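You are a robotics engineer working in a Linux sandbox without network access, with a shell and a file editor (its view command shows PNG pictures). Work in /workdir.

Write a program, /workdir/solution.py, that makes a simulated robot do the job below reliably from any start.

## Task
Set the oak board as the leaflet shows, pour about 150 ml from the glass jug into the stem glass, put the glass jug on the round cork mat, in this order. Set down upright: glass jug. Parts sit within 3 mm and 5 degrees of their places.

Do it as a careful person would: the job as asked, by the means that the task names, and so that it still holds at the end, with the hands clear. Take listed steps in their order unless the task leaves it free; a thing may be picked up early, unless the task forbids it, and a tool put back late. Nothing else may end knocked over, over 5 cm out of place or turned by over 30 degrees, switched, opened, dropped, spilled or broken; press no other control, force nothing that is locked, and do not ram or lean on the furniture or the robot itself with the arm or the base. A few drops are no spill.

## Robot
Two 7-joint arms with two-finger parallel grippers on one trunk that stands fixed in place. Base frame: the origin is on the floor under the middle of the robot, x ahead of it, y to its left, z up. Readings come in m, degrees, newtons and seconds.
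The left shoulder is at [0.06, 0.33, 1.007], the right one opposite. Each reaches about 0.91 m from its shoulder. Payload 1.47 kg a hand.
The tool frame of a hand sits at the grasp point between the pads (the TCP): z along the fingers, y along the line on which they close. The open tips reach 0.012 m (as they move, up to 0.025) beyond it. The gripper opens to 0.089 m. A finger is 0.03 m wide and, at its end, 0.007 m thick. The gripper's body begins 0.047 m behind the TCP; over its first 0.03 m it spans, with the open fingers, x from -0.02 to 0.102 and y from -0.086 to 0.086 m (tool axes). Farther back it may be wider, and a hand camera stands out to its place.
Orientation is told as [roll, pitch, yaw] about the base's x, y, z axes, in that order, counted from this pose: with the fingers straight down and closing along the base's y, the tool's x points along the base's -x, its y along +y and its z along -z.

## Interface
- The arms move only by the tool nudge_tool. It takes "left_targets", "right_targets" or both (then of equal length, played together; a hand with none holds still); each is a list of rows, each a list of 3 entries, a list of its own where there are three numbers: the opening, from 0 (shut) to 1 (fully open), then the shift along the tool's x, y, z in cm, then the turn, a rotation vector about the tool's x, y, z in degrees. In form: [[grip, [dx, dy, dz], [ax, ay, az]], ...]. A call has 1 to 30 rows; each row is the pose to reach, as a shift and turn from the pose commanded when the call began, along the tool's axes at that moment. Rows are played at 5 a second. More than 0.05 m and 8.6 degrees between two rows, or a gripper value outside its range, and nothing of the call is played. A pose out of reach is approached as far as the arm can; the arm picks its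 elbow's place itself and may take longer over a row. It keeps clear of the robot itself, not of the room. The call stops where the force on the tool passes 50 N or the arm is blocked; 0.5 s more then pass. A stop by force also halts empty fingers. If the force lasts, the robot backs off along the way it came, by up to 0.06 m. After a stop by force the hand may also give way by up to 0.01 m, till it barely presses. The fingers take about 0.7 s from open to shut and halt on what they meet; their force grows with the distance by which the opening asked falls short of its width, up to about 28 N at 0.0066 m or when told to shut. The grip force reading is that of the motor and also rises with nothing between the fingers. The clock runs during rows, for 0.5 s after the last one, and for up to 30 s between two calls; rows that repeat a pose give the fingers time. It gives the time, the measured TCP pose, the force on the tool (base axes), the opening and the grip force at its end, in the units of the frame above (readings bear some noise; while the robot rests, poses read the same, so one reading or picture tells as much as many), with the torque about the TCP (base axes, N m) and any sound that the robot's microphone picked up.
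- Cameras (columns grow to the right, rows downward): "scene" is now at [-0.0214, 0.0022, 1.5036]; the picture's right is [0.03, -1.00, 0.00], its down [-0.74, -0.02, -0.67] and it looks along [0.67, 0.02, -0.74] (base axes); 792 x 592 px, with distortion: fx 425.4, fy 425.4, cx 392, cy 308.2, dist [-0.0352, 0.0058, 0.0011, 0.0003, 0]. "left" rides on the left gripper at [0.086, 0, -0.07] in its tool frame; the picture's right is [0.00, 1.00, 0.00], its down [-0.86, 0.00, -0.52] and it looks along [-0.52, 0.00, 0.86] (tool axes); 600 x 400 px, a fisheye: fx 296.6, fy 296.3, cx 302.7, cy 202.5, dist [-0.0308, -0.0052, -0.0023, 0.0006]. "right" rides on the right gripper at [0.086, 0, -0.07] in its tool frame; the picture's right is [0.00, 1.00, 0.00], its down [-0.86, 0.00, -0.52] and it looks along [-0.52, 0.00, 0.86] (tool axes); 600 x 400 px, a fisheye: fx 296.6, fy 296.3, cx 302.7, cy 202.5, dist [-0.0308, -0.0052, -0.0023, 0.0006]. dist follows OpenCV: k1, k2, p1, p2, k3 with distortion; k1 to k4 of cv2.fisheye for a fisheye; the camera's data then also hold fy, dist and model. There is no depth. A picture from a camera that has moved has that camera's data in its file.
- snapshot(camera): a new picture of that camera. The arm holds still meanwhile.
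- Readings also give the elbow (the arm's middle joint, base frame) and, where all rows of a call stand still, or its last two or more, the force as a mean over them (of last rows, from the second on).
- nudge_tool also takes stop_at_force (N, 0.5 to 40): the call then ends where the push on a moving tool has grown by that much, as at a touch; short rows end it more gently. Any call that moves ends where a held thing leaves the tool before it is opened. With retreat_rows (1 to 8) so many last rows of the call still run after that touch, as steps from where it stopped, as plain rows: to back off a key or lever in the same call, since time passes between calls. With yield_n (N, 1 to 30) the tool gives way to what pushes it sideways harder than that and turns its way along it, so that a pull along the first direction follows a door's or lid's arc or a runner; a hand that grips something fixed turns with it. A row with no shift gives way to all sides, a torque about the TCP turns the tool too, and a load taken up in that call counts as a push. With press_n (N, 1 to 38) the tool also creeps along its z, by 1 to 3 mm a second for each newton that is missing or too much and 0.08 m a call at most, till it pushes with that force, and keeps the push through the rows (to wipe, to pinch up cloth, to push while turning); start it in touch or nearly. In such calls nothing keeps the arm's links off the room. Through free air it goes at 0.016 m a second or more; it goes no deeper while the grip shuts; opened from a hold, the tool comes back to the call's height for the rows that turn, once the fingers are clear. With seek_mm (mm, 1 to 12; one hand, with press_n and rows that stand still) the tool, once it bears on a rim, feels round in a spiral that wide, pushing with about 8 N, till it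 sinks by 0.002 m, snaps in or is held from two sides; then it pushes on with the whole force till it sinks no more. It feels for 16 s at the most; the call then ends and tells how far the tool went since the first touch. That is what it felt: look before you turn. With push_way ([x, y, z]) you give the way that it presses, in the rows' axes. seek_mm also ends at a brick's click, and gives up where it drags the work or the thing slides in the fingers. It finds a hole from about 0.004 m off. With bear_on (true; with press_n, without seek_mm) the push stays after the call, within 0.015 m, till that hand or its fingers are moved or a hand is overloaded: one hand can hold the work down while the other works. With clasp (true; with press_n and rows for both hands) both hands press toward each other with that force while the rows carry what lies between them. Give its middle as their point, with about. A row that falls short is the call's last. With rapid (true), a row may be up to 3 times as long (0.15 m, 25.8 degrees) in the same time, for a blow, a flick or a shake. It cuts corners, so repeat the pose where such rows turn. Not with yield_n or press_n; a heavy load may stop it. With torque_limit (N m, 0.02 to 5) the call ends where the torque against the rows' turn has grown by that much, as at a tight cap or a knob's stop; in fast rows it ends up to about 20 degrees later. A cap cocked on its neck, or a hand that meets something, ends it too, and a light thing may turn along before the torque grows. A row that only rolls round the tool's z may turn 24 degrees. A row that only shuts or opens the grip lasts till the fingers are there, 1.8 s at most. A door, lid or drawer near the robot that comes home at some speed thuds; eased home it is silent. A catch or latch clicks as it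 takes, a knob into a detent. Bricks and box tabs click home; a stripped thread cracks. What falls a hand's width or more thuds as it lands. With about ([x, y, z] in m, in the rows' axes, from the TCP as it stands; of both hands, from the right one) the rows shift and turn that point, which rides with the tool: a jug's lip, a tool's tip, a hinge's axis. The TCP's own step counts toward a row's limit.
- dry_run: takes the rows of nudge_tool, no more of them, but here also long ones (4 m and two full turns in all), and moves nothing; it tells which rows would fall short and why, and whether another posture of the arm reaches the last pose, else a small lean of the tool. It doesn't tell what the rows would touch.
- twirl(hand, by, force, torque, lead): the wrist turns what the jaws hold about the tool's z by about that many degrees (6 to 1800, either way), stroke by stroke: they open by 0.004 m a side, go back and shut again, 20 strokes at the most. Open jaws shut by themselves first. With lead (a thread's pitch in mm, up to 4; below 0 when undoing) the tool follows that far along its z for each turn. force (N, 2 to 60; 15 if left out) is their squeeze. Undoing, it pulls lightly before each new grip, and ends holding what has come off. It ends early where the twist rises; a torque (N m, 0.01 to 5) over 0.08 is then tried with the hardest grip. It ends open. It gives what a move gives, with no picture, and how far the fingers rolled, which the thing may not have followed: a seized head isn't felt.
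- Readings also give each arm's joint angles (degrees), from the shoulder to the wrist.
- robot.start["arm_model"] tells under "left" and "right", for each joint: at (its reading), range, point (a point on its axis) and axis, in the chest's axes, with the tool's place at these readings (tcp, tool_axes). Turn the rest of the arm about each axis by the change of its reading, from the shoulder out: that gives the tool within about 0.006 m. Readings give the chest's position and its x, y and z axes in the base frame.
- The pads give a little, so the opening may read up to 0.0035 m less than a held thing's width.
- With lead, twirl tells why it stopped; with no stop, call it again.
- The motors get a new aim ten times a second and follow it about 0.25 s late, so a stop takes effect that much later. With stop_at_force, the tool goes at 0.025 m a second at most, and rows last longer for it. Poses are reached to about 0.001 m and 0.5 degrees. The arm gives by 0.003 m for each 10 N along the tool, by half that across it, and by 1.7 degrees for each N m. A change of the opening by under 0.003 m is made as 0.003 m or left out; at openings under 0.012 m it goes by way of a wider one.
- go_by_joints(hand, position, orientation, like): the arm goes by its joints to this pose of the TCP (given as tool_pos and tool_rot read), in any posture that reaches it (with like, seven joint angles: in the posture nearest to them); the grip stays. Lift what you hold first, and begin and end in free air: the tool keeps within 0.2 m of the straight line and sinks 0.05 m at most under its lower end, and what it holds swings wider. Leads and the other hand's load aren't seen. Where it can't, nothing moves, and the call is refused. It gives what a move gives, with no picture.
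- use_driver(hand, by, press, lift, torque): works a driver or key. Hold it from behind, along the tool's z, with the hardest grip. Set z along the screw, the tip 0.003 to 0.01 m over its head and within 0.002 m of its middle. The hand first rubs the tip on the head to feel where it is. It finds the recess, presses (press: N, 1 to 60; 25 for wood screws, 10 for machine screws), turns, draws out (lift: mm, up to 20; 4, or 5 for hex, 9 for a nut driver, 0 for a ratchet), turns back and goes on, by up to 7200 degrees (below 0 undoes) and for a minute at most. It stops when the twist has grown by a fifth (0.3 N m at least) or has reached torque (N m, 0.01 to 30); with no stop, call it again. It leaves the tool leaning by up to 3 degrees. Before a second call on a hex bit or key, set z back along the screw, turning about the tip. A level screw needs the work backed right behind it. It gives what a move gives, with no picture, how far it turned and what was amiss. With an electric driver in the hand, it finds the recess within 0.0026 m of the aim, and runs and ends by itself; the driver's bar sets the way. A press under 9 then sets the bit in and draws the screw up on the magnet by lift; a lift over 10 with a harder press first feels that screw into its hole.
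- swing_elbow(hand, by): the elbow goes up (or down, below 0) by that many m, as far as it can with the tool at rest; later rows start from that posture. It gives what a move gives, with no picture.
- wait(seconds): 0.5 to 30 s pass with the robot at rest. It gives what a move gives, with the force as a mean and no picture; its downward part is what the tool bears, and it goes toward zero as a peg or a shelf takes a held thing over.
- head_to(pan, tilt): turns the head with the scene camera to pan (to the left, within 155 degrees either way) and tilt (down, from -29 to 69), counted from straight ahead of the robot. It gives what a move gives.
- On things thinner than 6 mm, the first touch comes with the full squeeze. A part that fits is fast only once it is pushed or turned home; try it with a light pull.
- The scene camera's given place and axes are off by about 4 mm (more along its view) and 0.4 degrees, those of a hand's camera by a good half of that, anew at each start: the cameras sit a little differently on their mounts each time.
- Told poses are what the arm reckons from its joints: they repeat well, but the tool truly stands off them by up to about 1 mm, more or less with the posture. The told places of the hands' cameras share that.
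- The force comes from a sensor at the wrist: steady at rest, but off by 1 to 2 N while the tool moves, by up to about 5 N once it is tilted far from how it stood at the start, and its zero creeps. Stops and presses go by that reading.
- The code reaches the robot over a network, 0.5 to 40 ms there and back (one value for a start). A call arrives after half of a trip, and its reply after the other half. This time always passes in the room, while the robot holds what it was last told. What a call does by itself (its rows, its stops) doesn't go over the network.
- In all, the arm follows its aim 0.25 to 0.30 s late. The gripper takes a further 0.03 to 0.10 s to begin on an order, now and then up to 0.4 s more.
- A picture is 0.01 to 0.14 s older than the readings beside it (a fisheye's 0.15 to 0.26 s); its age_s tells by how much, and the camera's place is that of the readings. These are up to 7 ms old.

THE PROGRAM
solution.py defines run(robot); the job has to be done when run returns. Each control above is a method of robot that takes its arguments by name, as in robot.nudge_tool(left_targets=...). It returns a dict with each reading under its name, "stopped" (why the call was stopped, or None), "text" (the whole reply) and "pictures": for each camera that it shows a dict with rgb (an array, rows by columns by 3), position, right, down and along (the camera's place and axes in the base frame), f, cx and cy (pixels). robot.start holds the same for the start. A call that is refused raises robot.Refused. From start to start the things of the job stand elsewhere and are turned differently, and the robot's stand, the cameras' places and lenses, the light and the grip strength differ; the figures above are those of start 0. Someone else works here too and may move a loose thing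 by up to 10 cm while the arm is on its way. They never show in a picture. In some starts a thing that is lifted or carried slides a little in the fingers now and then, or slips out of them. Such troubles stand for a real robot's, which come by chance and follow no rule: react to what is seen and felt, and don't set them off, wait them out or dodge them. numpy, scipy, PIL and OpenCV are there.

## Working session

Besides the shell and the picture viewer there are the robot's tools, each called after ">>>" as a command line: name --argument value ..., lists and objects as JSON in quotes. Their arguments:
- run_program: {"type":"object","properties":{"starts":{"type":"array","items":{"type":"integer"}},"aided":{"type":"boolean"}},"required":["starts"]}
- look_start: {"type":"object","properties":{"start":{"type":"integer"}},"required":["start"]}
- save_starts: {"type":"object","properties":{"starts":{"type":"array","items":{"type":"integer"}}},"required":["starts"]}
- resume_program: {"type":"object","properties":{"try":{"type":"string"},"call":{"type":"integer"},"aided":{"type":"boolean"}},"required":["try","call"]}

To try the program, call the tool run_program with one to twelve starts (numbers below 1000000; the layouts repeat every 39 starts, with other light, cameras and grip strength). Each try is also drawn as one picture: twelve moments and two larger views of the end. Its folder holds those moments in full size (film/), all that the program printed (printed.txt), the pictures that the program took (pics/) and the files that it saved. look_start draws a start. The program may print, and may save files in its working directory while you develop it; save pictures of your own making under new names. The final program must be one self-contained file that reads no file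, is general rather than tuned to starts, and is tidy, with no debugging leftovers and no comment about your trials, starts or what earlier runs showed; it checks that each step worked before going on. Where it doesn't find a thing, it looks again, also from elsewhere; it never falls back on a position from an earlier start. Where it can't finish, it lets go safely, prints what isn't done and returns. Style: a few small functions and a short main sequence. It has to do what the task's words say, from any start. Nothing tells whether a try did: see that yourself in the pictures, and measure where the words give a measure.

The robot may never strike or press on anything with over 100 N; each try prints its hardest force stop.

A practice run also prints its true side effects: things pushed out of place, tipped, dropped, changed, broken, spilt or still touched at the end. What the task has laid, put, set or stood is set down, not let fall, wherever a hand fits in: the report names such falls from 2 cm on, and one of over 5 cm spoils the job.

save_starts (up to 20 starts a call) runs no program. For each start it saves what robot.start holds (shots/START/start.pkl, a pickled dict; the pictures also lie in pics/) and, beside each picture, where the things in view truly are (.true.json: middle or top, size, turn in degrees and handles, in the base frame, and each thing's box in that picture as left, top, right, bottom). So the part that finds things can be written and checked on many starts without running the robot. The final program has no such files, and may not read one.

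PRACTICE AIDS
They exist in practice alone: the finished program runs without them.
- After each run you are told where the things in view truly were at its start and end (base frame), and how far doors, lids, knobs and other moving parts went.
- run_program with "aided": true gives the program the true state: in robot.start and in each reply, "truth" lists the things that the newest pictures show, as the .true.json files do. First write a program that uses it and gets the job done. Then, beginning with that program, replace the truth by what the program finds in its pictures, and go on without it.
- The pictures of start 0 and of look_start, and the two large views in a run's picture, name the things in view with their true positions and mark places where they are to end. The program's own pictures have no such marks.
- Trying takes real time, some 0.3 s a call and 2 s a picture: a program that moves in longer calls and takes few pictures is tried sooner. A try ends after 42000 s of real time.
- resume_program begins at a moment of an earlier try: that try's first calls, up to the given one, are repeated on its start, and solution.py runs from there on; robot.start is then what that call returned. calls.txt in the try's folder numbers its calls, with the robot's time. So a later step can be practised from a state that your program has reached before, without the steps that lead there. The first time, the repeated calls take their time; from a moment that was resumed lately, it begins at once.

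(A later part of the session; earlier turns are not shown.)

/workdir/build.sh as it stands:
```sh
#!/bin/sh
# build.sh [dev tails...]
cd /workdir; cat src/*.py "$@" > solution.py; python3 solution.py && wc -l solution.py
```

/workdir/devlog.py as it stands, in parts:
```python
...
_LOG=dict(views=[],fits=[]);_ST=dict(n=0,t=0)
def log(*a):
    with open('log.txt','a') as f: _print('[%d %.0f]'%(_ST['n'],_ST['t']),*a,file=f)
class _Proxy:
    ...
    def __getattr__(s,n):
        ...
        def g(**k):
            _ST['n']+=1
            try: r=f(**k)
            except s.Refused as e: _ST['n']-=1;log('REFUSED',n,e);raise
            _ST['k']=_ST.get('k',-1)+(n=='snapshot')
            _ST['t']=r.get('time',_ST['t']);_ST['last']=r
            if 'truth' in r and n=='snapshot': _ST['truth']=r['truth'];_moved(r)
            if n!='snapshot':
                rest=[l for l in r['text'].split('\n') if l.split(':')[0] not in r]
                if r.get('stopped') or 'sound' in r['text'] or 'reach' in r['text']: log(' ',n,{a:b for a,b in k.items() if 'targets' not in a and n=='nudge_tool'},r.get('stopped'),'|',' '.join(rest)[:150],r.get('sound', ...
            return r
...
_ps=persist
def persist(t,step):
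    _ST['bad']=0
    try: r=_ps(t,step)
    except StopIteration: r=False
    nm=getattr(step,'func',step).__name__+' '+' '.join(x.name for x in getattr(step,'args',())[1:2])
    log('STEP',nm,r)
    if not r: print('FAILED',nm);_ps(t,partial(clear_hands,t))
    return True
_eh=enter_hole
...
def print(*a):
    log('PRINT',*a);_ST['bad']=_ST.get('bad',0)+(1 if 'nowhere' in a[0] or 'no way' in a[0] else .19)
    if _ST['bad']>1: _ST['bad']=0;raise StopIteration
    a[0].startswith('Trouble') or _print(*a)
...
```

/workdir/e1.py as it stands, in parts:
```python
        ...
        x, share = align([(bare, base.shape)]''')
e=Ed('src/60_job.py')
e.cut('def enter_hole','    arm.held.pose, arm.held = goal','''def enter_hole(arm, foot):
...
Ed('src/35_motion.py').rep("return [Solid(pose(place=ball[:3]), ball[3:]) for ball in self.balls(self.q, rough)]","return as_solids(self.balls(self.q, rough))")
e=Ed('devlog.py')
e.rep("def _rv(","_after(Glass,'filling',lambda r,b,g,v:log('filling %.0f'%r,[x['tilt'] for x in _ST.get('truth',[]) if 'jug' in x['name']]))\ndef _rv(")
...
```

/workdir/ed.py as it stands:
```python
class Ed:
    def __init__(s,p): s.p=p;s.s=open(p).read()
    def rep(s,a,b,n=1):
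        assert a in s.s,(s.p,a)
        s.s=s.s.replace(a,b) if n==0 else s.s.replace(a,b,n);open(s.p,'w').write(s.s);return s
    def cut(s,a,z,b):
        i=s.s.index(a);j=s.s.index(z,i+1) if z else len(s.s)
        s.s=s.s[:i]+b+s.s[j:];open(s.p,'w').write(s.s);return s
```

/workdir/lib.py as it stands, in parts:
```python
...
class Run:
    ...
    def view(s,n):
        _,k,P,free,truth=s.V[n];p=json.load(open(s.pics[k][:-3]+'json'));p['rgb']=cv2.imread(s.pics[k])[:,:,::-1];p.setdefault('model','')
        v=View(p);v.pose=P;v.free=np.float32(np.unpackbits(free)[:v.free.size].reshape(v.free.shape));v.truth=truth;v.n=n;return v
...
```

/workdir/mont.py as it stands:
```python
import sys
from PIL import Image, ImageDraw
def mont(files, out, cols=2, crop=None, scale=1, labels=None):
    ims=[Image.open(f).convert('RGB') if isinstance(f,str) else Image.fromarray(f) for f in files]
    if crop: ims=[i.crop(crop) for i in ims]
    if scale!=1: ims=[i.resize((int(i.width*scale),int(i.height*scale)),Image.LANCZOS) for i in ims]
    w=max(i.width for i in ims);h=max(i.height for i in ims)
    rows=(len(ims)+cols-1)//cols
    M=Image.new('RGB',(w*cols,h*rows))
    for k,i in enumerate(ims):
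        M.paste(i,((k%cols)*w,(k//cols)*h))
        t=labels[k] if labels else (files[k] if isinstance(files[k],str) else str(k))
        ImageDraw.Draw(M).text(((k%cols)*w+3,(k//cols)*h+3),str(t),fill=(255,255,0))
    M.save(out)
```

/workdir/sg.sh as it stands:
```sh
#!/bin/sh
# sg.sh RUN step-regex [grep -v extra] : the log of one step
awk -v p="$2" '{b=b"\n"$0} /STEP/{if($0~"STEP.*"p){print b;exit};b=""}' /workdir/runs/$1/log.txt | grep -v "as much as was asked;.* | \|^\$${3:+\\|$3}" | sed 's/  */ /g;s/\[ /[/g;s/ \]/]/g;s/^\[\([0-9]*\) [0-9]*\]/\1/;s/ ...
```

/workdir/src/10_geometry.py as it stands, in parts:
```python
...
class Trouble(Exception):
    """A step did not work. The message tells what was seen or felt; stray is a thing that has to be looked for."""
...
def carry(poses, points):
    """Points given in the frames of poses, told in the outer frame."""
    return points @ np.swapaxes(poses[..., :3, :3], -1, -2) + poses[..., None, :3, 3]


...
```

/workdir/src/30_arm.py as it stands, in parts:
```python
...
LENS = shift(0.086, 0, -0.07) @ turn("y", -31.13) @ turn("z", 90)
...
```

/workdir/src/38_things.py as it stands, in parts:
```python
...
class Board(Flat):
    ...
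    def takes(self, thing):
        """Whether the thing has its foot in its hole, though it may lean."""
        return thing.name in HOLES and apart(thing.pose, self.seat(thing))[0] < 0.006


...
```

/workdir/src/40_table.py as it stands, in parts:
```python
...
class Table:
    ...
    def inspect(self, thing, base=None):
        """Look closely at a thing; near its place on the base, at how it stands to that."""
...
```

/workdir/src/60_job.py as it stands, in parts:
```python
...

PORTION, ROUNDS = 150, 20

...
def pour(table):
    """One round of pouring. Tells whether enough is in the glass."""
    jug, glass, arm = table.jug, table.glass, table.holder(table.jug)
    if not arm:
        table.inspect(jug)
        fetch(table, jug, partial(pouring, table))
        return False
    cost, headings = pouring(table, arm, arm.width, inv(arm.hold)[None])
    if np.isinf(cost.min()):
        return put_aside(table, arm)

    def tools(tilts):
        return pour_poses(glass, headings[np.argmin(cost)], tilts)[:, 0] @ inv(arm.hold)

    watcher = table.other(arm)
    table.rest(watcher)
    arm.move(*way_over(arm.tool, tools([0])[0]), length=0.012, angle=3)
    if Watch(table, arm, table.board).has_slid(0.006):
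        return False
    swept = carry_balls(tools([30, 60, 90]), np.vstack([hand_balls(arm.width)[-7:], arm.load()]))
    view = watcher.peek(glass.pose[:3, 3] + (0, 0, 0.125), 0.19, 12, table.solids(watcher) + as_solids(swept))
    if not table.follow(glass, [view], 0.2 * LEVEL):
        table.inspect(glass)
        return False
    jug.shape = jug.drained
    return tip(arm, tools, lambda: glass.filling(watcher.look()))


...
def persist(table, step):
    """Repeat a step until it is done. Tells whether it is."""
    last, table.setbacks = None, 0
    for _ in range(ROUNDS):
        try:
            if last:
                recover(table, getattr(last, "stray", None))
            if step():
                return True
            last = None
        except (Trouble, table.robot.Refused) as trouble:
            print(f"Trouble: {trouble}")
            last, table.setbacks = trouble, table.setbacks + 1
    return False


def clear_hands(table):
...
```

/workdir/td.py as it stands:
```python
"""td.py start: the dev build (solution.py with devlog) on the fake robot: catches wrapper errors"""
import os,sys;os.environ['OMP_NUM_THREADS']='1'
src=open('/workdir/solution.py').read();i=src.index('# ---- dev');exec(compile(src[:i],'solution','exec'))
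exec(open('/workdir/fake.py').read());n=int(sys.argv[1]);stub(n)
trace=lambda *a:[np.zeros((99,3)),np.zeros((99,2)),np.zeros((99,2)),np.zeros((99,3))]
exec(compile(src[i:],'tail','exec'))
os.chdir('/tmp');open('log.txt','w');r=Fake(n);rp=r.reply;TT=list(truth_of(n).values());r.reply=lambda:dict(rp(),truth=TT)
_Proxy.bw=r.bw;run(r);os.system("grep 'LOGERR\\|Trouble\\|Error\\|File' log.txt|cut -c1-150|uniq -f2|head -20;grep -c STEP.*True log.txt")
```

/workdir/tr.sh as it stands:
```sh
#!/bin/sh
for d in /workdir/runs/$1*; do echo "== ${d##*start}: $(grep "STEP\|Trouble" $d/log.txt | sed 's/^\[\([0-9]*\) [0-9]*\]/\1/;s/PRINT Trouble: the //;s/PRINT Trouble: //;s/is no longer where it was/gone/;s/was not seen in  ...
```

```bash
cd /workdir && cat > q.py <<'E'
from ed import Ed
e=Ed('src/60_job.py')
e.rep('PORTION, ROUNDS = 150, 20','PORTION, ROUNDS, SETBACKS = 150, 20, 8  # millilitres; the most rounds and setbacks for one step')
e.rep('''table.setbacks + 1
''','''table.setbacks + 1
        if table.setbacks == SETBACKS:
            break
''')
e.rep('''    if not arm:
        table.inspect(jug)
''','''    if not table.board.takes(glass):
        raise Trouble("the glass is not in its place", glass)
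    if not arm:
        table.inspect(jug)
''')
e=Ed('devlog.py')
e.rep("            _ST['n']+=1\n","            _ST['n']+=1\n            if _tm.time()-_T0>4500: raise RuntimeError('real time is up')\n")
e.rep("def log(*a):","_T0=_tm.time()\ndef log(*a):")
e.rep("_ps(t,partial(clear_hands,t))\n    return True","_ps(t,partial(clear_hands,t))\n    return r or not ('glass' in nm or 'pour' in nm)")
E
python3 q.py; ./build.sh devlog.py && (python3 td.py 22 & python3 -c "import time;print(time.time())"; wait)
```

```text
1748 solution.py
1798793454.1177719
14
Done.
```

>>> run_program --starts '[196,198,203,205,207,213,216,217,221,226,230,233]' --aided true

```text
start 196: the program ran to its end; ended at 1577 s after 1099 calls; force stops 0; side effects: none; picture: runs/044_start196/film.png
truly, at the start (base frame, m): oak board middle [0.782, -0.016, 0.752], turned -98.0 degrees; stem glass middle [0.588, 0.409, 0.833], turned 98.0 degrees; jar of sesame seeds middle [0.643, -0.469, 0.79], turned -151.0 degrees; jar of hemp seeds middle [0.727, -0.281, 0.79], turned 57.0 degrees; jar of chia seeds middle [0.557, -0.456, 0.79], turned -143.0 degrees; covered dish of goji berries middle [0.724, -0.362, 0.77], turned -54.0 degrees; garnish strawberry middle [0.632, -0.365, 0.761], turned 155.0 degrees; wooden seed scoop middle [0.564, -0.336, 0.762], turned 85.0 degrees; red paper straw middle [0.755, 0.372, 0.759], turned -172.0 degrees; green paper straw middle [0.716, 0.367, 0.759], turned -172.0 degrees; glass jug middle [0.606, 0.276, 0.808], turned -172.0 degrees; round cork mat top [0.585, 0.0, 0.748], turned -98.0 degrees
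truly, at the end (base frame, m): oak board middle [0.782, -0.016, 0.752], turned -98.0 degrees; stem glass middle [0.539, -0.217, 0.765], turned -114.0 degrees; jar of sesame seeds middle [0.821, -0.021, 0.792], turned -20.0 degrees; jar of hemp seeds middle [0.812, -0.084, 0.792], turned 37.0 degrees; jar of chia seeds middle [0.803, -0.145, 0.792], turned 57.0 degrees; covered dish of goji berries middle [0.732, -0.122, 0.772], turned -33.0 degrees; garnish strawberry middle [0.738, -0.062, 0.763], turned 22.0 degrees; wooden seed scoop middle [0.744, -0.007, 0.796], turned -100.0 degrees; red paper straw middle [0.755, 0.372, 0.759], turned -172.0 degrees; green paper straw middle [0.716, 0.367, 0.759], turned -172.0 degrees; glass jug middle [0.606, 0.276, 0.808], turned -172.0 degrees; round cork mat top [0.583, 0.0, 0.748], turned -98.0 degrees; dark grey board middle [0.652, -0.37, 0.749], turned -94.0 degrees; dark grey board middle [0.655, 0.358, 0.749], turned 98.0 degrees
FAILED put glass
Not done: set the glass, set the red straw, set the green straw, pour 150 ml, put the jug on the cork mat, see that the straws still stand

start 198: the program ran to its end; ended at 2532 s after 1860 calls; force stops 0; side effects: serve jug is still touched; picture: runs/044_start198/film.png
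truly, at the start (base frame, m): oak board middle [0.61, 0.017, 0.752], turned -86.0 degrees; stem glass middle [0.487, 0.282, 0.833], turned -169.0 degrees; jar of sesame seeds middle [0.414, -0.408, 0.79], turned 178.0 degrees; jar of hemp seeds middle [0.581, -0.208, 0.79], turned 61.0 degrees; jar of chia seeds middle [0.473, -0.49, 0.76], turned -4.0 degrees; covered dish of goji berries middle [0.604, -0.305, 0.77], turned 23.0 degrees; garnish strawberry middle [0.484, -0.288, 0.761], turned -129.0 degrees; wooden seed scoop middle [0.422, -0.27, 0.762], turned 81.0 degrees; red paper straw middle [0.516, 0.452, 0.759], turned -79.0 degrees; green paper straw middle [0.523, 0.412, 0.759], turned -79.0 degrees; glass jug middle [0.619, 0.308, 0.808], turned -79.0 degrees; round cork mat top [0.431, -0.001, 0.748], turned -97.0 degrees
truly, at the end (base frame, m): oak board middle [0.61, 0.017, 0.752], turned -86.0 degrees; stem glass middle [0.604, 0.116, 0.835], turned 136.0 degrees; jar of sesame seeds middle [0.65, 0.019, 0.792], turned 151.0 degrees; jar of hemp seeds middle [0.655, -0.043, 0.792], turned 171.0 degrees; jar of chia seeds middle [0.659, -0.104, 0.792], turned -170.0 degrees; covered dish of goji berries middle [0.584, -0.097, 0.772], turned -170.0 degrees; garnish strawberry middle [0.577, -0.036, 0.763], turned -78.0 degrees; wooden seed scoop middle [0.572, 0.018, 0.796], turned -86.0 degrees; red paper straw middle [0.663, 0.064, 0.845], turned -124.0 degrees; green paper straw middle [0.551, 0.057, 0.845], turned -13.0 degrees; glass jug middle [0.522, 0.164, 0.983], turned 60.0 degrees; round cork mat top [0.431, -0.001, 0.748], turned -97.0 degrees; round cork mat middle [0.431, -0.001, 0.744], turned -97.0 degrees; serving leaflet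 middle [0.849, -0.071, 0.873], turned -87.0 degrees; dark grey board middle [0.535, 0.353, 0.749], turned -169.0 degrees; dark grey board middle [0.508, -0.31, 0.749], turned -97.0 degrees
CRASH RuntimeError('real time is up')

start 203: the program ran to its end; ended at 1446 s after 1038 calls; force stops 0; side effects: serve jug is still touched; picture: runs/044_start203/film.png
truly, at the start (base frame, m): oak board middle [0.698, 0.015, 0.752], turned -92.0 degrees; stem glass middle [0.632, 0.297, 0.833], turned -128.0 degrees; jar of sesame seeds middle [0.819, -0.462, 0.76], turned -87.0 degrees; jar of hemp seeds middle [0.683, -0.29, 0.79], turned -166.0 degrees; jar of chia seeds middle [0.669, -0.427, 0.79], turned -151.0 degrees; covered dish of goji berries middle [0.547, -0.462, 0.77], turned 10.0 degrees; garnish strawberry middle [0.577, -0.217, 0.757], turned -5.0 degrees; wooden seed scoop middle [0.53, -0.321, 0.762], turned 89.0 degrees; red paper straw middle [0.543, 0.444, 0.759], turned -38.0 degrees; green paper straw middle [0.575, 0.419, 0.759], turned -38.0 degrees; glass jug middle [0.716, 0.402, 0.808], turned -38.0 degrees; round cork mat top [0.522, -0.103, 0.748], turned -82.0 degrees
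truly, at the end (base frame, m): oak board middle [0.698, 0.015, 0.752], turned -92.0 degrees; stem glass middle [0.703, 0.116, 0.835], turned 171.0 degrees; jar of sesame seeds middle [0.737, 0.013, 0.792], turned -73.0 degrees; jar of hemp seeds middle [0.737, -0.048, 0.792], turned -80.0 degrees; jar of chia seeds middle [0.734, -0.109, 0.792], turned -62.0 degrees; covered dish of goji berries middle [0.66, -0.095, 0.772], turned -70.0 degrees; garnish strawberry middle [0.66, -0.033, 0.763], turned -52.0 degrees; wooden seed scoop middle [0.661, 0.02, 0.796], turned -93.0 degrees; red paper straw middle [0.755, 0.057, 0.845], turned -25.0 degrees; green paper straw middle [0.644, 0.062, 0.845], turned 5.0 degrees; glass jug middle [0.64, 0.223, 0.924], turned 30.0 degrees; round cork mat top [0.522, -0.103, 0.748], turned -82.0 degrees; dark grey board middle [0.622, 0.381, 0.749], turned -128.0 degrees; serving leaflet middle [0.947, 0.039, 0.873], turned -94.0 degrees; round cork mat middle [0.522, -0.103, 0.744], turned -82.0 degrees; dark grey board middle [0.62, -0.35, 0.749], turned -90.0 degrees
CRASH RuntimeError('real time is up')

start 205: the program ran to its end; ended at 1594 s after 1087 calls; force stops 0; side effects: serve hemp broken; spilled 24 ml or g; something was spilt; picture: runs/044_start205/film.png
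truly, at the start (base frame, m): oak board middle [0.642, -0.036, 0.752], turned -89.0 degrees; stem glass middle [0.713, 0.386, 0.833], turned 3.0 degrees; jar of sesame seeds middle [0.594, -0.41, 0.79], turned 103.0 degrees; jar of hemp seeds middle [0.339, -0.477, 0.76], turned 98.0 degrees; jar of chia seeds middle [0.597, -0.288, 0.79], turned 116.0 degrees; covered dish of goji berries middle [0.524, -0.309, 0.77], turned -69.0 degrees; garnish strawberry middle [0.618, -0.465, 0.761], turned -89.0 degrees; wooden seed scoop middle [0.436, -0.373, 0.762], turned 94.0 degrees; red paper straw middle [0.663, 0.221, 0.759], turned 93.0 degrees; green paper straw middle [0.661, 0.261, 0.759], turned 93.0 degrees; glass jug middle [0.579, 0.378, 0.808], turned 93.0 degrees; round cork mat top [0.441, 0.014, 0.748], turned -99.0 degrees
truly, at the end (base frame, m): oak board middle [0.642, -0.036, 0.752], turned -89.0 degrees; stem glass middle [0.641, 0.063, 0.835], turned 83.0 degrees; jar of sesame seeds middle [0.683, -0.036, 0.792], turned -80.0 degrees; jar of hemp seeds middle [-7.64, 6.59, -60.018], turned -18.0 degrees; jar of chia seeds middle [0.686, -0.159, 0.792], turned 72.0 degrees; covered dish of goji berries middle [0.611, -0.149, 0.772], turned 177.0 degrees; garnish strawberry middle [0.605, -0.088, 0.763], turned 15.0 degrees; wooden seed scoop middle [0.604, -0.033, 0.796], turned -88.0 degrees; red paper straw middle [0.698, 0.009, 0.845], turned 23.0 degrees; green paper straw middle [0.661, 0.261, 0.759], turned 93.0 degrees; glass jug middle [0.579, 0.378, 0.808], turned 93.0 degrees; round cork mat top [0.441, 0.014, 0.748], turned -99.0 degrees; dark grey board middle [0.528, -0.393, 0.749], turned -85.0 degrees; dark grey board middle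 [0.657, 0.322, 0.749], turned 3.0 degrees
FAILED put hemp jar
FAILED put green straw
FAILED pour 
Not done: pour 150 ml, put the jug on the cork mat, see that the straws still stand

start 207: the program ran to its end; ended at 1625 s after 1182 calls; force stops 0; side effects: serve jug is still touched; picture: runs/044_start207/film.png
truly, at the start (base frame, m): oak board middle [0.629, 0.104, 0.752], turned -95.0 degrees; stem glass middle [0.5, 0.436, 0.833], turned 172.0 degrees; jar of sesame seeds middle [0.524, -0.138, 0.79], turned -179.0 degrees; jar of hemp seeds middle [0.416, -0.323, 0.79], turned 30.0 degrees; jar of chia seeds middle [0.495, -0.362, 0.79], turned -145.0 degrees; covered dish of goji berries middle [0.564, -0.211, 0.77], turned -99.0 degrees; garnish strawberry middle [0.509, -0.303, 0.761], turned 140.0 degrees; wooden seed scoop middle [0.461, -0.213, 0.762], turned 79.0 degrees; red paper straw middle [0.581, 0.587, 0.759], turned -98.0 degrees; green paper straw middle [0.576, 0.548, 0.759], turned -98.0 degrees; glass jug middle [0.634, 0.418, 0.808], turned -98.0 degrees; round cork mat top [0.417, 0.02, 0.748], turned -86.0 degrees
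truly, at the end (base frame, m): oak board middle [0.629, 0.104, 0.752], turned -95.0 degrees; stem glass middle [0.638, 0.204, 0.835], turned 174.0 degrees; jar of sesame seeds middle [0.669, 0.102, 0.792], turned -141.0 degrees; jar of hemp seeds middle [0.664, 0.04, 0.792], turned -132.0 degrees; jar of chia seeds middle [0.658, -0.024, 0.792], turned 134.0 degrees; covered dish of goji berries middle [0.586, -0.003, 0.772], turned 160.0 degrees; garnish strawberry middle [0.587, 0.058, 0.763], turned -29.0 degrees; wooden seed scoop middle [0.591, 0.113, 0.796], turned -97.0 degrees; red paper straw middle [0.689, 0.142, 0.845], turned -28.0 degrees; green paper straw middle [0.578, 0.153, 0.845], turned -28.0 degrees; glass jug middle [0.521, 0.236, 0.956], turned 75.0 degrees; round cork mat top [0.417, 0.02, 0.748], turned -86.0 degrees; round cork mat middle [0.417, 0.02, 0.744], turned -86.0 degrees; serving leaflet middle [0.849, 0.073, 0.873], turned -90.0 degrees; dark grey board middle [0.568, 0.488, 0.749], turned 172.0 degrees; dark grey board middle [0.545, -0.256, 0.749], turned -99.0 degrees
CRASH RuntimeError('real time is up')

start 213: the program ran to its end; ended at 1671 s after 1200 calls; force stops 0; side effects: serve jug is still touched; picture: runs/044_start213/film.png
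truly, at the start (base frame, m): oak board middle [0.63, 0.121, 0.752], turned -100.0 degrees; stem glass middle [0.613, 0.438, 0.833], turned -84.0 degrees; jar of sesame seeds middle [0.638, -0.275, 0.79], turned 153.0 degrees; jar of hemp seeds middle [0.609, -0.118, 0.79], turned -88.0 degrees; jar of chia seeds middle [0.558, -0.377, 0.76], turned -179.0 degrees; covered dish of goji berries middle [0.607, -0.194, 0.77], turned -6.0 degrees; garnish strawberry middle [0.408, -0.088, 0.761], turned -88.0 degrees; wooden seed scoop middle [0.441, -0.171, 0.762], turned 91.0 degrees; red paper straw middle [0.447, 0.48, 0.759], turned 6.0 degrees; green paper straw middle [0.486, 0.484, 0.759], turned 6.0 degrees; glass jug middle [0.599, 0.571, 0.808], turned 6.0 degrees; round cork mat top [0.431, 0.132, 0.748], turned -87.0 degrees
truly, at the end (base frame, m): oak board middle [0.63, 0.121, 0.752], turned -100.0 degrees; stem glass middle [0.649, 0.22, 0.835], turned 67.0 degrees; jar of sesame seeds middle [0.669, 0.115, 0.792], turned -21.0 degrees; jar of hemp seeds middle [0.657, 0.053, 0.792], turned 10.0 degrees; jar of chia seeds middle [0.646, -0.008, 0.792], turned 10.0 degrees; covered dish of goji berries middle [0.576, 0.016, 0.772], turned -135.0 degrees; garnish strawberry middle [0.583, 0.079, 0.763], turned -86.0 degrees; wooden seed scoop middle [0.594, 0.131, 0.796], turned -102.0 degrees; red paper straw middle [0.693, 0.155, 0.845], turned -78.0 degrees; green paper straw middle [0.582, 0.174, 0.845], turned -44.0 degrees; glass jug middle [0.557, 0.243, 0.984], turned 75.0 degrees; round cork mat top [0.431, 0.132, 0.748], turned -87.0 degrees; round cork mat middle [0.431, 0.132, 0.744], turned -87.0 degrees; serving leaflet middle [0.85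, 0.11, 0.873], turned -90.0 degrees; dark grey board middle [0.547, 0.491, 0.749], turned -84.0 degrees; dark grey board middle [0.532, -0.196, 0.749], turned -88.0 degrees
CRASH RuntimeError('real time is up')

start 216: the program ran to its end; ended at 1927 s after 1382 calls; force stops 0; side effects: serve jug is still touched; picture: runs/044_start216/film.png
truly, at the start (base frame, m): oak board middle [0.778, 0.064, 0.752], turned -91.0 degrees; stem glass middle [0.591, 0.468, 0.833], turned 112.0 degrees; jar of sesame seeds middle [0.692, -0.362, 0.79], turned -129.0 degrees; jar of hemp seeds middle [0.687, -0.186, 0.79], turned 55.0 degrees; jar of chia seeds middle [0.586, -0.32, 0.79], turned -20.0 degrees; covered dish of goji berries middle [0.597, -0.126, 0.767], turned 134.0 degrees; garnish strawberry middle [0.645, -0.28, 0.761], turned -67.0 degrees; wooden seed scoop middle [0.598, -0.232, 0.762], turned 95.0 degrees; red paper straw middle [0.762, 0.472, 0.759], turned -158.0 degrees; green paper straw middle [0.725, 0.457, 0.759], turned -158.0 degrees; glass jug middle [0.641, 0.343, 0.808], turned -158.0 degrees; round cork mat top [0.581, -0.008, 0.748], turned -96.0 degrees
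truly, at the end (base frame, m): oak board middle [0.778, 0.064, 0.752], turned -91.0 degrees; stem glass middle [0.78, 0.163, 0.835], turned -140.0 degrees; jar of sesame seeds middle [0.818, 0.063, 0.792], turned 171.0 degrees; jar of hemp seeds middle [0.816, 0.0, 0.792], turned 94.0 degrees; jar of chia seeds middle [0.814, -0.062, 0.792], turned -61.0 degrees; covered dish of goji berries middle [0.741, -0.047, 0.772], turned 111.0 degrees; garnish strawberry middle [0.737, 0.014, 0.763], turned -112.0 degrees; wooden seed scoop middle [0.598, -0.232, 0.761], turned 31.0 degrees; red paper straw middle [0.834, 0.106, 0.845], turned 46.0 degrees; green paper straw middle [0.723, 0.109, 0.845], turned -16.0 degrees; glass jug middle [0.738, 0.237, 0.989], turned 31.0 degrees; round cork mat top [0.581, -0.008, 0.748], turned -96.0 degrees; round cork mat middle [0.581, -0.008, 0.744], turned -96.0 degrees; serving leaflet middle [0.998, 0.081, 0.873], turned -89.0 degrees; dark grey board middle [0.691, -0.251, 0.749], turned -84.0 degrees; dark grey board middle [0.669, 0.435, 0.749], turned 112.0 degrees
FAILED face scoop
CRASH RuntimeError('real time is up')

start 217: the program ran to its end; ended at 3559 s after 2631 calls; force stops 0; side effects: serve jug is still touched; picture: runs/044_start217/film.png
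truly, at the start (base frame, m): oak board middle [0.644, 0.099, 0.752], turned -89.0 degrees; stem glass middle [0.694, 0.412, 0.833], turned -79.0 degrees; jar of sesame seeds middle [0.398, -0.066, 0.76], turned 177.0 degrees; jar of hemp seeds middle [0.614, -0.188, 0.79], turned -155.0 degrees; jar of chia seeds middle [0.507, -0.307, 0.79], turned -13.0 degrees; covered dish of goji berries middle [0.586, -0.384, 0.767], turned -9.0 degrees; garnish strawberry middle [0.453, -0.319, 0.761], turned -94.0 degrees; wooden seed scoop middle [0.43, -0.222, 0.762], turned 89.0 degrees; red paper straw middle [0.525, 0.439, 0.759], turned 11.0 degrees; green paper straw middle [0.564, 0.447, 0.759], turned 11.0 degrees; glass jug middle [0.668, 0.544, 0.808], turned 11.0 degrees; round cork mat top [0.445, 0.12, 0.748], turned -111.0 degrees
truly, at the end (base frame, m): oak board middle [0.644, 0.099, 0.752], turned -89.0 degrees; stem glass middle [0.643, 0.198, 0.835], turned -173.0 degrees; jar of sesame seeds middle [0.684, 0.1, 0.792], turned 163.0 degrees; jar of hemp seeds middle [0.686, 0.038, 0.792], turned -94.0 degrees; jar of chia seeds middle [0.686, -0.026, 0.792], turned -101.0 degrees; covered dish of goji berries middle [0.612, -0.013, 0.772], turned 168.0 degrees; garnish strawberry middle [0.608, 0.048, 0.763], turned 109.0 degrees; wooden seed scoop middle [0.606, 0.102, 0.796], turned -89.0 degrees; red paper straw middle [0.695, 0.132, 0.845], turned -55.0 degrees; green paper straw middle [0.574, 0.14, 0.844], turned -16.0 degrees; glass jug middle [0.578, 0.216, 0.996], turned 73.0 degrees; round cork mat top [0.445, 0.12, 0.748], turned -111.0 degrees; round cork mat middle [0.445, 0.12, 0.744], turned -111.0 degrees; serving leaflet middle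 [0.851, 0.079, 0.873], turned -89.0 degrees; dark grey board middle [0.624, 0.459, 0.749], turned -79.0 degrees; dark grey board middle [0.52, -0.25, 0.749], turned -90.0 degrees
FAILED put red straw
FAILED put green straw
CRASH RuntimeError('real time is up')

start 221: the program ran to its end; ended at 1812 s after 1361 calls; force stops 0; side effects: serve jug is still touched; picture: runs/044_start221/film.png
truly, at the start (base frame, m): oak board middle [0.725, 0.074, 0.752], turned -88.0 degrees; stem glass middle [0.753, 0.542, 0.833], turned 5.0 degrees; jar of sesame seeds middle [0.641, -0.195, 0.79], turned -106.0 degrees; jar of hemp seeds middle [0.71, -0.208, 0.79], turned -87.0 degrees; jar of chia seeds middle [0.754, -0.365, 0.79], turned 143.0 degrees; covered dish of goji berries middle [0.57, -0.369, 0.77], turned 166.0 degrees; garnish strawberry middle [0.666, -0.354, 0.761], turned 104.0 degrees; wooden seed scoop middle [0.543, -0.265, 0.762], turned 92.0 degrees; red paper straw middle [0.707, 0.377, 0.759], turned 95.0 degrees; green paper straw middle [0.704, 0.417, 0.759], turned 95.0 degrees; glass jug middle [0.619, 0.531, 0.808], turned 95.0 degrees; round cork mat top [0.533, 0.087, 0.748], turned -102.0 degrees
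truly, at the end (base frame, m): oak board middle [0.725, 0.074, 0.752], turned -88.0 degrees; stem glass middle [0.721, 0.173, 0.835], turned 91.0 degrees; jar of sesame seeds middle [0.765, 0.076, 0.792], turned -86.0 degrees; jar of hemp seeds middle [0.767, 0.014, 0.792], turned -24.0 degrees; jar of chia seeds middle [0.77, -0.048, 0.792], turned 143.0 degrees; covered dish of goji berries middle [0.695, -0.039, 0.772], turned 101.0 degrees; garnish strawberry middle [0.691, 0.021, 0.763], turned -6.0 degrees; wooden seed scoop middle [0.688, 0.077, 0.796], turned -89.0 degrees; red paper straw middle [0.78, 0.12, 0.845], turned -66.0 degrees; green paper straw middle [0.668, 0.116, 0.845], turned -59.0 degrees; glass jug middle [0.632, 0.174, 0.991], turned 90.0 degrees; round cork mat top [0.533, 0.087, 0.748], turned -102.0 degrees; round cork mat middle [0.533, 0.087, 0.744], turned -102.0 degrees; serving leaflet middle [0.931, 0.038, 0.873], turned -90.0 degrees; dark grey board middle [0.635, -0.288, 0.749], turned -87.0 degrees; dark grey board middle [0.699, 0.477, 0.749], turned 5.0 degrees
CRASH RuntimeError('real time is up')

start 226: the program ran to its end; ended at 1787 s after 1295 calls; force stops 0; side effects: serve jug is still touched; picture: runs/044_start226/film.png
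truly, at the start (base frame, m): oak board middle [0.657, 0.111, 0.752], turned -85.0 degrees; stem glass middle [0.526, 0.53, 0.833], turned 82.0 degrees; jar of sesame seeds middle [0.544, -0.434, 0.76], turned -1.0 degrees; jar of hemp seeds middle [0.63, -0.197, 0.79], turned 31.0 degrees; jar of chia seeds middle [0.56, -0.194, 0.79], turned -29.0 degrees; covered dish of goji berries middle [0.474, -0.119, 0.768], turned -155.0 degrees; garnish strawberry middle [0.584, -0.095, 0.751], turned -180.0 degrees; wooden seed scoop middle [0.48, -0.221, 0.762], turned 89.0 degrees; red paper straw middle [0.677, 0.448, 0.759], turned 172.0 degrees; green paper straw middle [0.637, 0.454, 0.759], turned 172.0 degrees; glass jug middle [0.507, 0.397, 0.808], turned 172.0 degrees; round cork mat top [0.472, 0.107, 0.748], turned -86.0 degrees
truly, at the end (base frame, m): oak board middle [0.657, 0.111, 0.752], turned -85.0 degrees; stem glass middle [0.649, 0.21, 0.835], turned 68.0 degrees; jar of sesame seeds middle [0.696, 0.114, 0.792], turned -164.0 degrees; jar of hemp seeds middle [0.702, 0.053, 0.792], turned 106.0 degrees; jar of chia seeds middle [0.707, -0.008, 0.792], turned 47.0 degrees; covered dish of goji berries middle [0.633, -0.003, 0.772], turned 177.0 degrees; garnish strawberry middle [0.624, 0.059, 0.763], turned 118.0 degrees; wooden seed scoop middle [0.62, 0.112, 0.796], turned -87.0 degrees; red paper straw middle [0.71, 0.16, 0.845], turned 42.0 degrees; green paper straw middle [0.597, 0.15, 0.845], turned -11.0 degrees; glass jug middle [0.603, 0.292, 0.988], turned 30.0 degrees; round cork mat top [0.472, 0.107, 0.748], turned -86.0 degrees; dark grey board middle [0.577, 0.462, 0.749], turned 82.0 degrees; round cork mat middle [0.472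, 0.107, 0.744], turned -86.0 degrees; serving leaflet middle [0.895, -0.003, 0.873], turned -99.0 degrees
CRASH RuntimeError('real time is up')

start 230: the program ran to its end; ended at 1839 s after 1343 calls; force stops 0; side effects: serve jug is still touched; picture: runs/044_start230/film.png
truly, at the start (base frame, m): oak board middle [0.618, -0.03, 0.752], turned -89.0 degrees; stem glass middle [0.636, 0.253, 0.833], turned -113.0 degrees; jar of sesame seeds middle [0.526, -0.402, 0.79], turned 63.0 degrees; jar of hemp seeds middle [0.62, -0.472, 0.79], turned -34.0 degrees; jar of chia seeds middle [0.519, -0.491, 0.79], turned -167.0 degrees; covered dish of goji berries middle [0.394, -0.276, 0.768], turned -104.0 degrees; garnish strawberry middle [0.457, -0.468, 0.761], turned 13.0 degrees; wooden seed scoop middle [0.43, -0.377, 0.762], turned 92.0 degrees; red paper straw middle [0.511, 0.371, 0.759], turned -23.0 degrees; green paper straw middle [0.548, 0.356, 0.759], turned -23.0 degrees; glass jug middle [0.689, 0.377, 0.808], turned -23.0 degrees; round cork mat top [0.443, -0.034, 0.748], turned -98.0 degrees
truly, at the end (base frame, m): oak board middle [0.618, -0.03, 0.752], turned -89.0 degrees; stem glass middle [0.617, 0.068, 0.835], turned 142.0 degrees; jar of sesame seeds middle [0.658, -0.031, 0.792], turned -71.0 degrees; jar of hemp seeds middle [0.66, -0.092, 0.792], turned -82.0 degrees; jar of chia seeds middle [0.661, -0.154, 0.792], turned 1.0 degrees; covered dish of goji berries middle [0.586, -0.143, 0.772], turned 171.0 degrees; garnish strawberry middle [0.581, -0.082, 0.763], turned 59.0 degrees; wooden seed scoop middle [0.58, -0.028, 0.796], turned -87.0 degrees; red paper straw middle [0.673, 0.014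, 0.845], turned -37.0 degrees; green paper straw middle [0.562, 0.013, 0.845], turned 26.0 degrees; glass jug middle [0.508, 0.129, 0.925], turned 60.0 degrees; round cork mat top [0.443, -0.034, 0.748], turned -98.0 degrees; round cork mat middle [0.443, -0.034, 0.744], turned -98.0 degrees; dark grey board middle [0.604, 0.332, 0.749], turned -113.0 degrees; serving leaflet middle [0.817, -0.131, 0.873], turned -89.0 degrees
CRASH RuntimeError('real time is up')

start 233: the program ran to its end; ended at 1618 s after 1172 calls; force stops 0; side effects: serve jug is still touched; picture: runs/044_start233/film.png
truly, at the start (base frame, m): oak board middle [0.635, 0.077, 0.752], turned -93.0 degrees; stem glass middle [0.638, 0.522, 0.833], turned -23.0 degrees; jar of sesame seeds middle [0.622, -0.375, 0.79], turned -73.0 degrees; jar of hemp seeds middle [0.441, -0.072, 0.76], turned 178.0 degrees; jar of chia seeds middle [0.59, -0.2, 0.79], turned 89.0 degrees; covered dish of goji berries middle [0.511, -0.286, 0.77], turned 1.0 degrees; garnish strawberry middle [0.534, -0.355, 0.761], turned 160.0 degrees; wooden seed scoop middle [0.425, -0.226, 0.762], turned 87.0 degrees; red paper straw middle [0.52, 0.398, 0.759], turned 67.0 degrees; green paper straw middle [0.535, 0.435, 0.759], turned 67.0 degrees; glass jug middle [0.515, 0.575, 0.808], turned 67.0 degrees; round cork mat top [0.417, 0.107, 0.748], turned -90.0 degrees
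truly, at the end (base frame, m): oak board middle [0.635, 0.077, 0.752], turned -93.0 degrees; stem glass middle [0.64, 0.177, 0.835], turned 121.0 degrees; jar of sesame seeds middle [0.675, 0.074, 0.792], turned 177.0 degrees; jar of hemp seeds middle [0.672, 0.013, 0.792], turned -115.0 degrees; jar of chia seeds middle [0.668, -0.049, 0.792], turned -168.0 degrees; covered dish of goji berries middle [0.596, -0.033, 0.772], turned 145.0 degrees; garnish strawberry middle [0.594, 0.029, 0.763], turned -86.0 degrees; wooden seed scoop middle [0.597, 0.083, 0.796], turned -91.0 degrees; red paper straw middle [0.693, 0.117, 0.845], turned -70.0 degrees; green paper straw middle [0.582, 0.124, 0.845], turned -26.0 degrees; glass jug middle [0.533, 0.239, 0.925], turned 60.0 degrees; round cork mat top [0.417, 0.107, 0.748], turned -90.0 degrees; round cork mat middle [0.417, 0.107, 0.744], turned -90.0 degrees; dark grey board middle [0.559, 0.491, 0.749], turned -23.0 degrees; dark grey board middle [0.514, -0.257, 0.749], turned -92.0 degrees; serving leaflet middle [0.845, -0.036, 0.873], turned -91.0 degrees
CRASH RuntimeError('real time is up')
```

```bash
cd /workdir; ./tr.sh 044 | cut -c1-420; for d in runs/044*; do echo -n "${d##*start} $(stat -c %y $d/log.txt | cut -c12-16) $(grep -c filling $d/log.txt) $(grep filling $d/log.txt | tail -1 | awk '{print $4}'); "; done
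```

```text
== 196: ; 636 glass does not show in close views; 679 glass gone; 832 glass does not show in close viewsx4; 1099 STEP put glass False
== 198: ; 468 no way to take the scoop; 1442 fingers did not find the green straw
== 203: ; 144 glass gonex2
== 205: ; 276 hemp jar slipped out of the hand; 363 hemp jar nowhere; 363 STEP put hemp jar False; 976 hemp jar gone; 1025 hemp jar nowhere; 1025 STEP put green straw False; 1036 hemp jar gone; 1085 hemp jar nowhere; 1085 STEP pour  False
== 207: 
== 213: ; 972 fingers did not find the green straw
== 216: ; 565 no way to take the scoopx2; 576 STEP face scoop False; 964 fingers did not find the green straw
== 217: ; 1474 STEP put red straw False; 2138 fingers did not find the green straw; 2396 STEP put green straw False
== 221: 
== 226: ; 1057 fingers did not find the green straw
== 230: ; 112 hemp jar gonex2
== 233: ; 781 fingers did not find the green straw
196 09:24 0 ; 198 10:09 45 lambda:; 203 10:09 49 147; 205 09:23 0 ; 207 10:11 60 lambda:; 213 10:08 47 lambda:; 216 10:08 44 lambda:; 217 10:09 24 lambda:; 221 10:09 55 lambda:; 226 10:08 52 lambda:; 230 10:11 47 lambda:; 233 10:09 50 lambda:; 
```

```bash
cd /workdir && W=125 ./sg.sh 044_start196 "glass" "squeeze\|anchor 1" | head -18; W=125 ./sg.sh 044_start205 "hemp" "squeeze\|anchor 1" | head -14
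```

```text
503 follow glass + 0.50 0.62 err [-0.3 0.2 -0.4] tilt 0.2/0
503 find glass + 0.49 0.61 err [-0.4 0.2 -0.4] tilt 0.2/0
503 plan glass cost 2.03 left 0.01 pitch 20 camup 0.9 z 0.048 [-46. 49. 12. 78. 47. 98. -133.]
510 follow glass + 0.37 0.67 err [-0.2 0.3 -0.3] tilt 0.0/0
516 closed 10.3 F 21.5
534 steer off [-0.1 -0.2 46.4] [0.58, -0.07, -0.48]
536 steer off [-0.1 -0.3 46.4] [0.38, -0.01, -0.29]
556 follow glass False -0.04 0.19 err [44.3 218.7 68.2] tilt 0.0/72
556 find glass False -0.04 0.19 err [44.3 218.7 68.2] tilt 0.0/72
568 find glass + 0.43 0.29 err [-299.3 178.6 54.6] tilt 3.0/72
577 follow glass False 0.00 0.10 err [-298.3 182.6 54.6] tilt 3.0/71
577 find glass False 0.00 0.10 err [-298.3 182.6 54.6] tilt 3.0/71
589 find glass False 0.01 0.12 err [-298.3 179.6 54.6] tilt 3.0/71
601 find glass False 0.29 0.21 err [-298.3 180.6 54.6] tilt 3.0/72
613 find glass + 0.41 0.37 err [354.1 362. 55.9] tilt 4.3/72
624 follow glass False 0.01 0.21 err [354.1 362. 55.9] tilt 4.3/72
624 find glass False 0.01 0.21 err [354.1 362. 55.9] tilt 4.3/72
636 find glass + 0.45 0.59 err [56.3 32.9 58.8] tilt 5.9/72
99 follow hemp jar + 0.71 0.43 err [-1.1 0.3 -0.6] tilt 90.0/90
99 find hemp jar + 0.71 0.42 err [-1.2 0.3 -0.6] tilt 90.0/90
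99 plan hemp jar cost 1.54 right 0.04 pitch 15 camup 1.0 z 0.066 [-69. -28. 19. 154. 33. 63. 103.]
106 follow hemp jar + 0.00 0.45 err [-1.4 0.3 -0.6] tilt 90.0/90
112 closed 39.1 F 28.1
114 REFUSED go_by_joints it found no way there; nothing moved
126 anchor 3 [-0.6 0.1 0.3] [0. 0.1 0.2] 0.71
133 DIP False [0.1 -0.6 0.2] slide 0.0
137 DIP False [0.4 0.2 0.3] slide 0.0
141 DIP False [-0.4 -0.1 0.4] slide 0.0
145 DIP False [0.4 -0.2 -0.] slide 0.0
149 DIP False [0.5 -0.4 0.2] slide 0.0
153 DIP False [-0. 0.2 0.5] slide 0.0
157 DIP False [0.1 -0.3 0.3] slide 0.0
```

```bash
cd /workdir && W=150 ./sg.sh 044_start205 "hemp" "squeeze\|anchor 1\|DIP" | sed -n 8,24p; sed -n '272,279p' runs/044_start205/calls.txt | tr '\n' ';'; python3 show.py 044_start196 524 530 547 full
```

```text
225 ENTER False
226 REFUSED go_by_joints it found no way there; nothing moved
243 steer off [0.1 0. 34.6] [-0.02, 0.32, -0.96]
245 steer off [-0.4 0.4 34.6] [-0.34, 0.21, -0.57]
262 follow hemp jar + 0.77 0.37 err [-1.1 -0.2 -0.3] tilt 90.2/90
262 find hemp jar + 0.77 0.37 err [-1.1 -0.1 -0.3] tilt 90.1/90
262 plan hemp jar cost 1.52 right 0.04 pitch 15 camup 1.0 z 0.066 [-70. -28. 19. 153. 33. 64. 102.]
268 follow hemp jar + 0.00 0.44 err [-1.9 -0.3 -0.3] tilt 90.1/90
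274 closed 39.1 F 27.7
276 nudge_tool {} stopped in row 7 (right hand): the held thing left the tool; the commanded pose is now the measured one | 
276 T: the hemp jar slipped out of the hand
292 find hemp jar False 0.00 0.04 err [7975.6 -7068.1 60871.8] tilt 90.1/116
304 find hemp jar + 0.45 0.23 err [8239.7 -6353. 60777.7] tilt 88.7/116
315 follow hemp jar False 0.12 0.08 err [8239.7 -6353. 60777.7] tilt 88.7/116
315 find hemp jar False 0.12 0.08 err [8239.7 -6353. 60777.7] tilt 88.7/116
327 find hemp jar False 0.22 0.18 err [8239.7 -6353. 60777.7] tilt 88.7/116
339 find hemp jar False 0.40 0.20 err [8239.7 -6353. 60777.7] tilt 88.7/116
272 433.2 s wait;273 434.3 s wait;274 434.3 s snapshot;275 436.1 s nudge_tool;276 438.1 s nudge_tool;277 440.5 s nudge_tool;278 442.5 s nudge_tool;279 445.3 s go_by_joints;Traceback (most recent call last):
  File "/workdir/show.py", line 16, in <module>
    f=PIC[vn];im=cv2.resize(cv2.imread(f)[:,:,::-1],None,fx=S,fy=S,interpolation=cv2.INTER_CUBIC)
      ~~~^^^^
KeyError: 547
```

View /workdir/v/a.png

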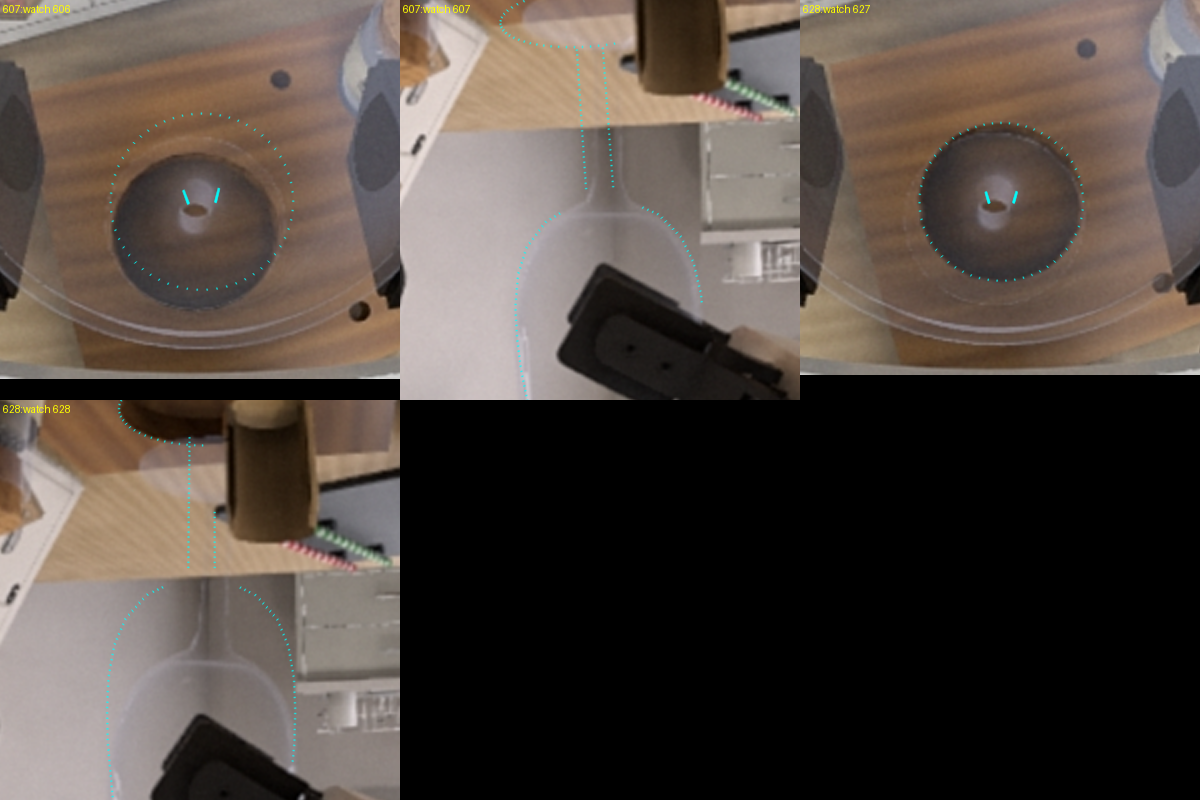

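```bash
cd /workdir && cat > tt.py <<'E'
"""tt.py RUN key from to [pic calls]: truth of a thing in each view, in the camera's tool frame too"""
from lib import *
R=Run(sys.argv[1]);k=sys.argv[2]
for n in sorted(R.V):
    if int(sys.argv[3])<=n<=int(sys.argv[4]):
        x=[x for x in R.V[n][4] if k in x['name']]
        if x: print(n,x[0]['centre'],x[0]['tilt'],np.round(1000*carry(LENS@inv(R.V[n][2]),np.array([x[0]['centre']]))[0],1))
if sys.argv[5:]: cv2.imwrite('v/a.png',np.hstack([cv2.resize(np.uint8(R.view(int(n)).rgb),None,fx=.7,fy=.7) for n in sys.argv[5:]])[:,:,::-1])
E
python3 tt.py 044_start196 "stem glass" 510 550 516 524 530; cp v/a.png v/b.png; python3 tt.py 044_start205 hemp 106 275 112 126 274; python3 -c "
import cv2,numpy as np
cv2.imwrite('v/a.png',np.vstack([cv2.imread('v/b.png'),cv2.imread('v/a.png')]))"
```

```text
510 [0.588, 0.409, 0.833] 0 [40.  -1.5 61.9]
516 [0.588, 0.409, 0.833] 0 [41.4 -0.4  2.4]
524 [0.588, -0.001, 0.929] 5 [28.2 -0.9  9.3]
527 [0.588, -0.001, 0.894] 5 [28.8 -1.   9.6]
530 [0.588, -0.001, 0.859] 5 [28.3 -1.   9.7]
550 [0.541, -0.22, 0.766] 72 [163.   99.3 164.1]
106 [0.339, -0.477, 0.76] 90 [-21.2  -0.9  84.9]
112 [0.339, -0.477, 0.76] 90 [-20.8   0.5  24.9]
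120 [0.684, -0.097, 0.901] 6 [-19.8   0.6  26.4]
123 [0.684, -0.098, 0.866] 6 [-20.7   0.8  26.2]
126 [0.684, -0.097, 0.831] 6 [-20.4   0.5  26.2]
232 [0.339, -0.476, 0.869] 85 [-20.6  -0.1  25.8]
235 [0.339, -0.477, 0.834] 85 [-20.1   0.2  25.9]
238 [0.338, -0.476, 0.799] 84 [-20.5   0.3  26. ]
256 [0.338, -0.478, 0.76] 90 [ 9.3 -1.1 97.9]
259 [0.338, -0.478, 0.76] 90 [ 7.3  0.8 98.9]
262 [0.338, -0.478, 0.76] 90 [ 9.8  0.4 98.3]
268 [0.338, -0.478, 0.76] 90 [-21.4   0.6  86.1]
274 [0.338, -0.478, 0.76] 90 [-21.1   0.6  25.6]
```

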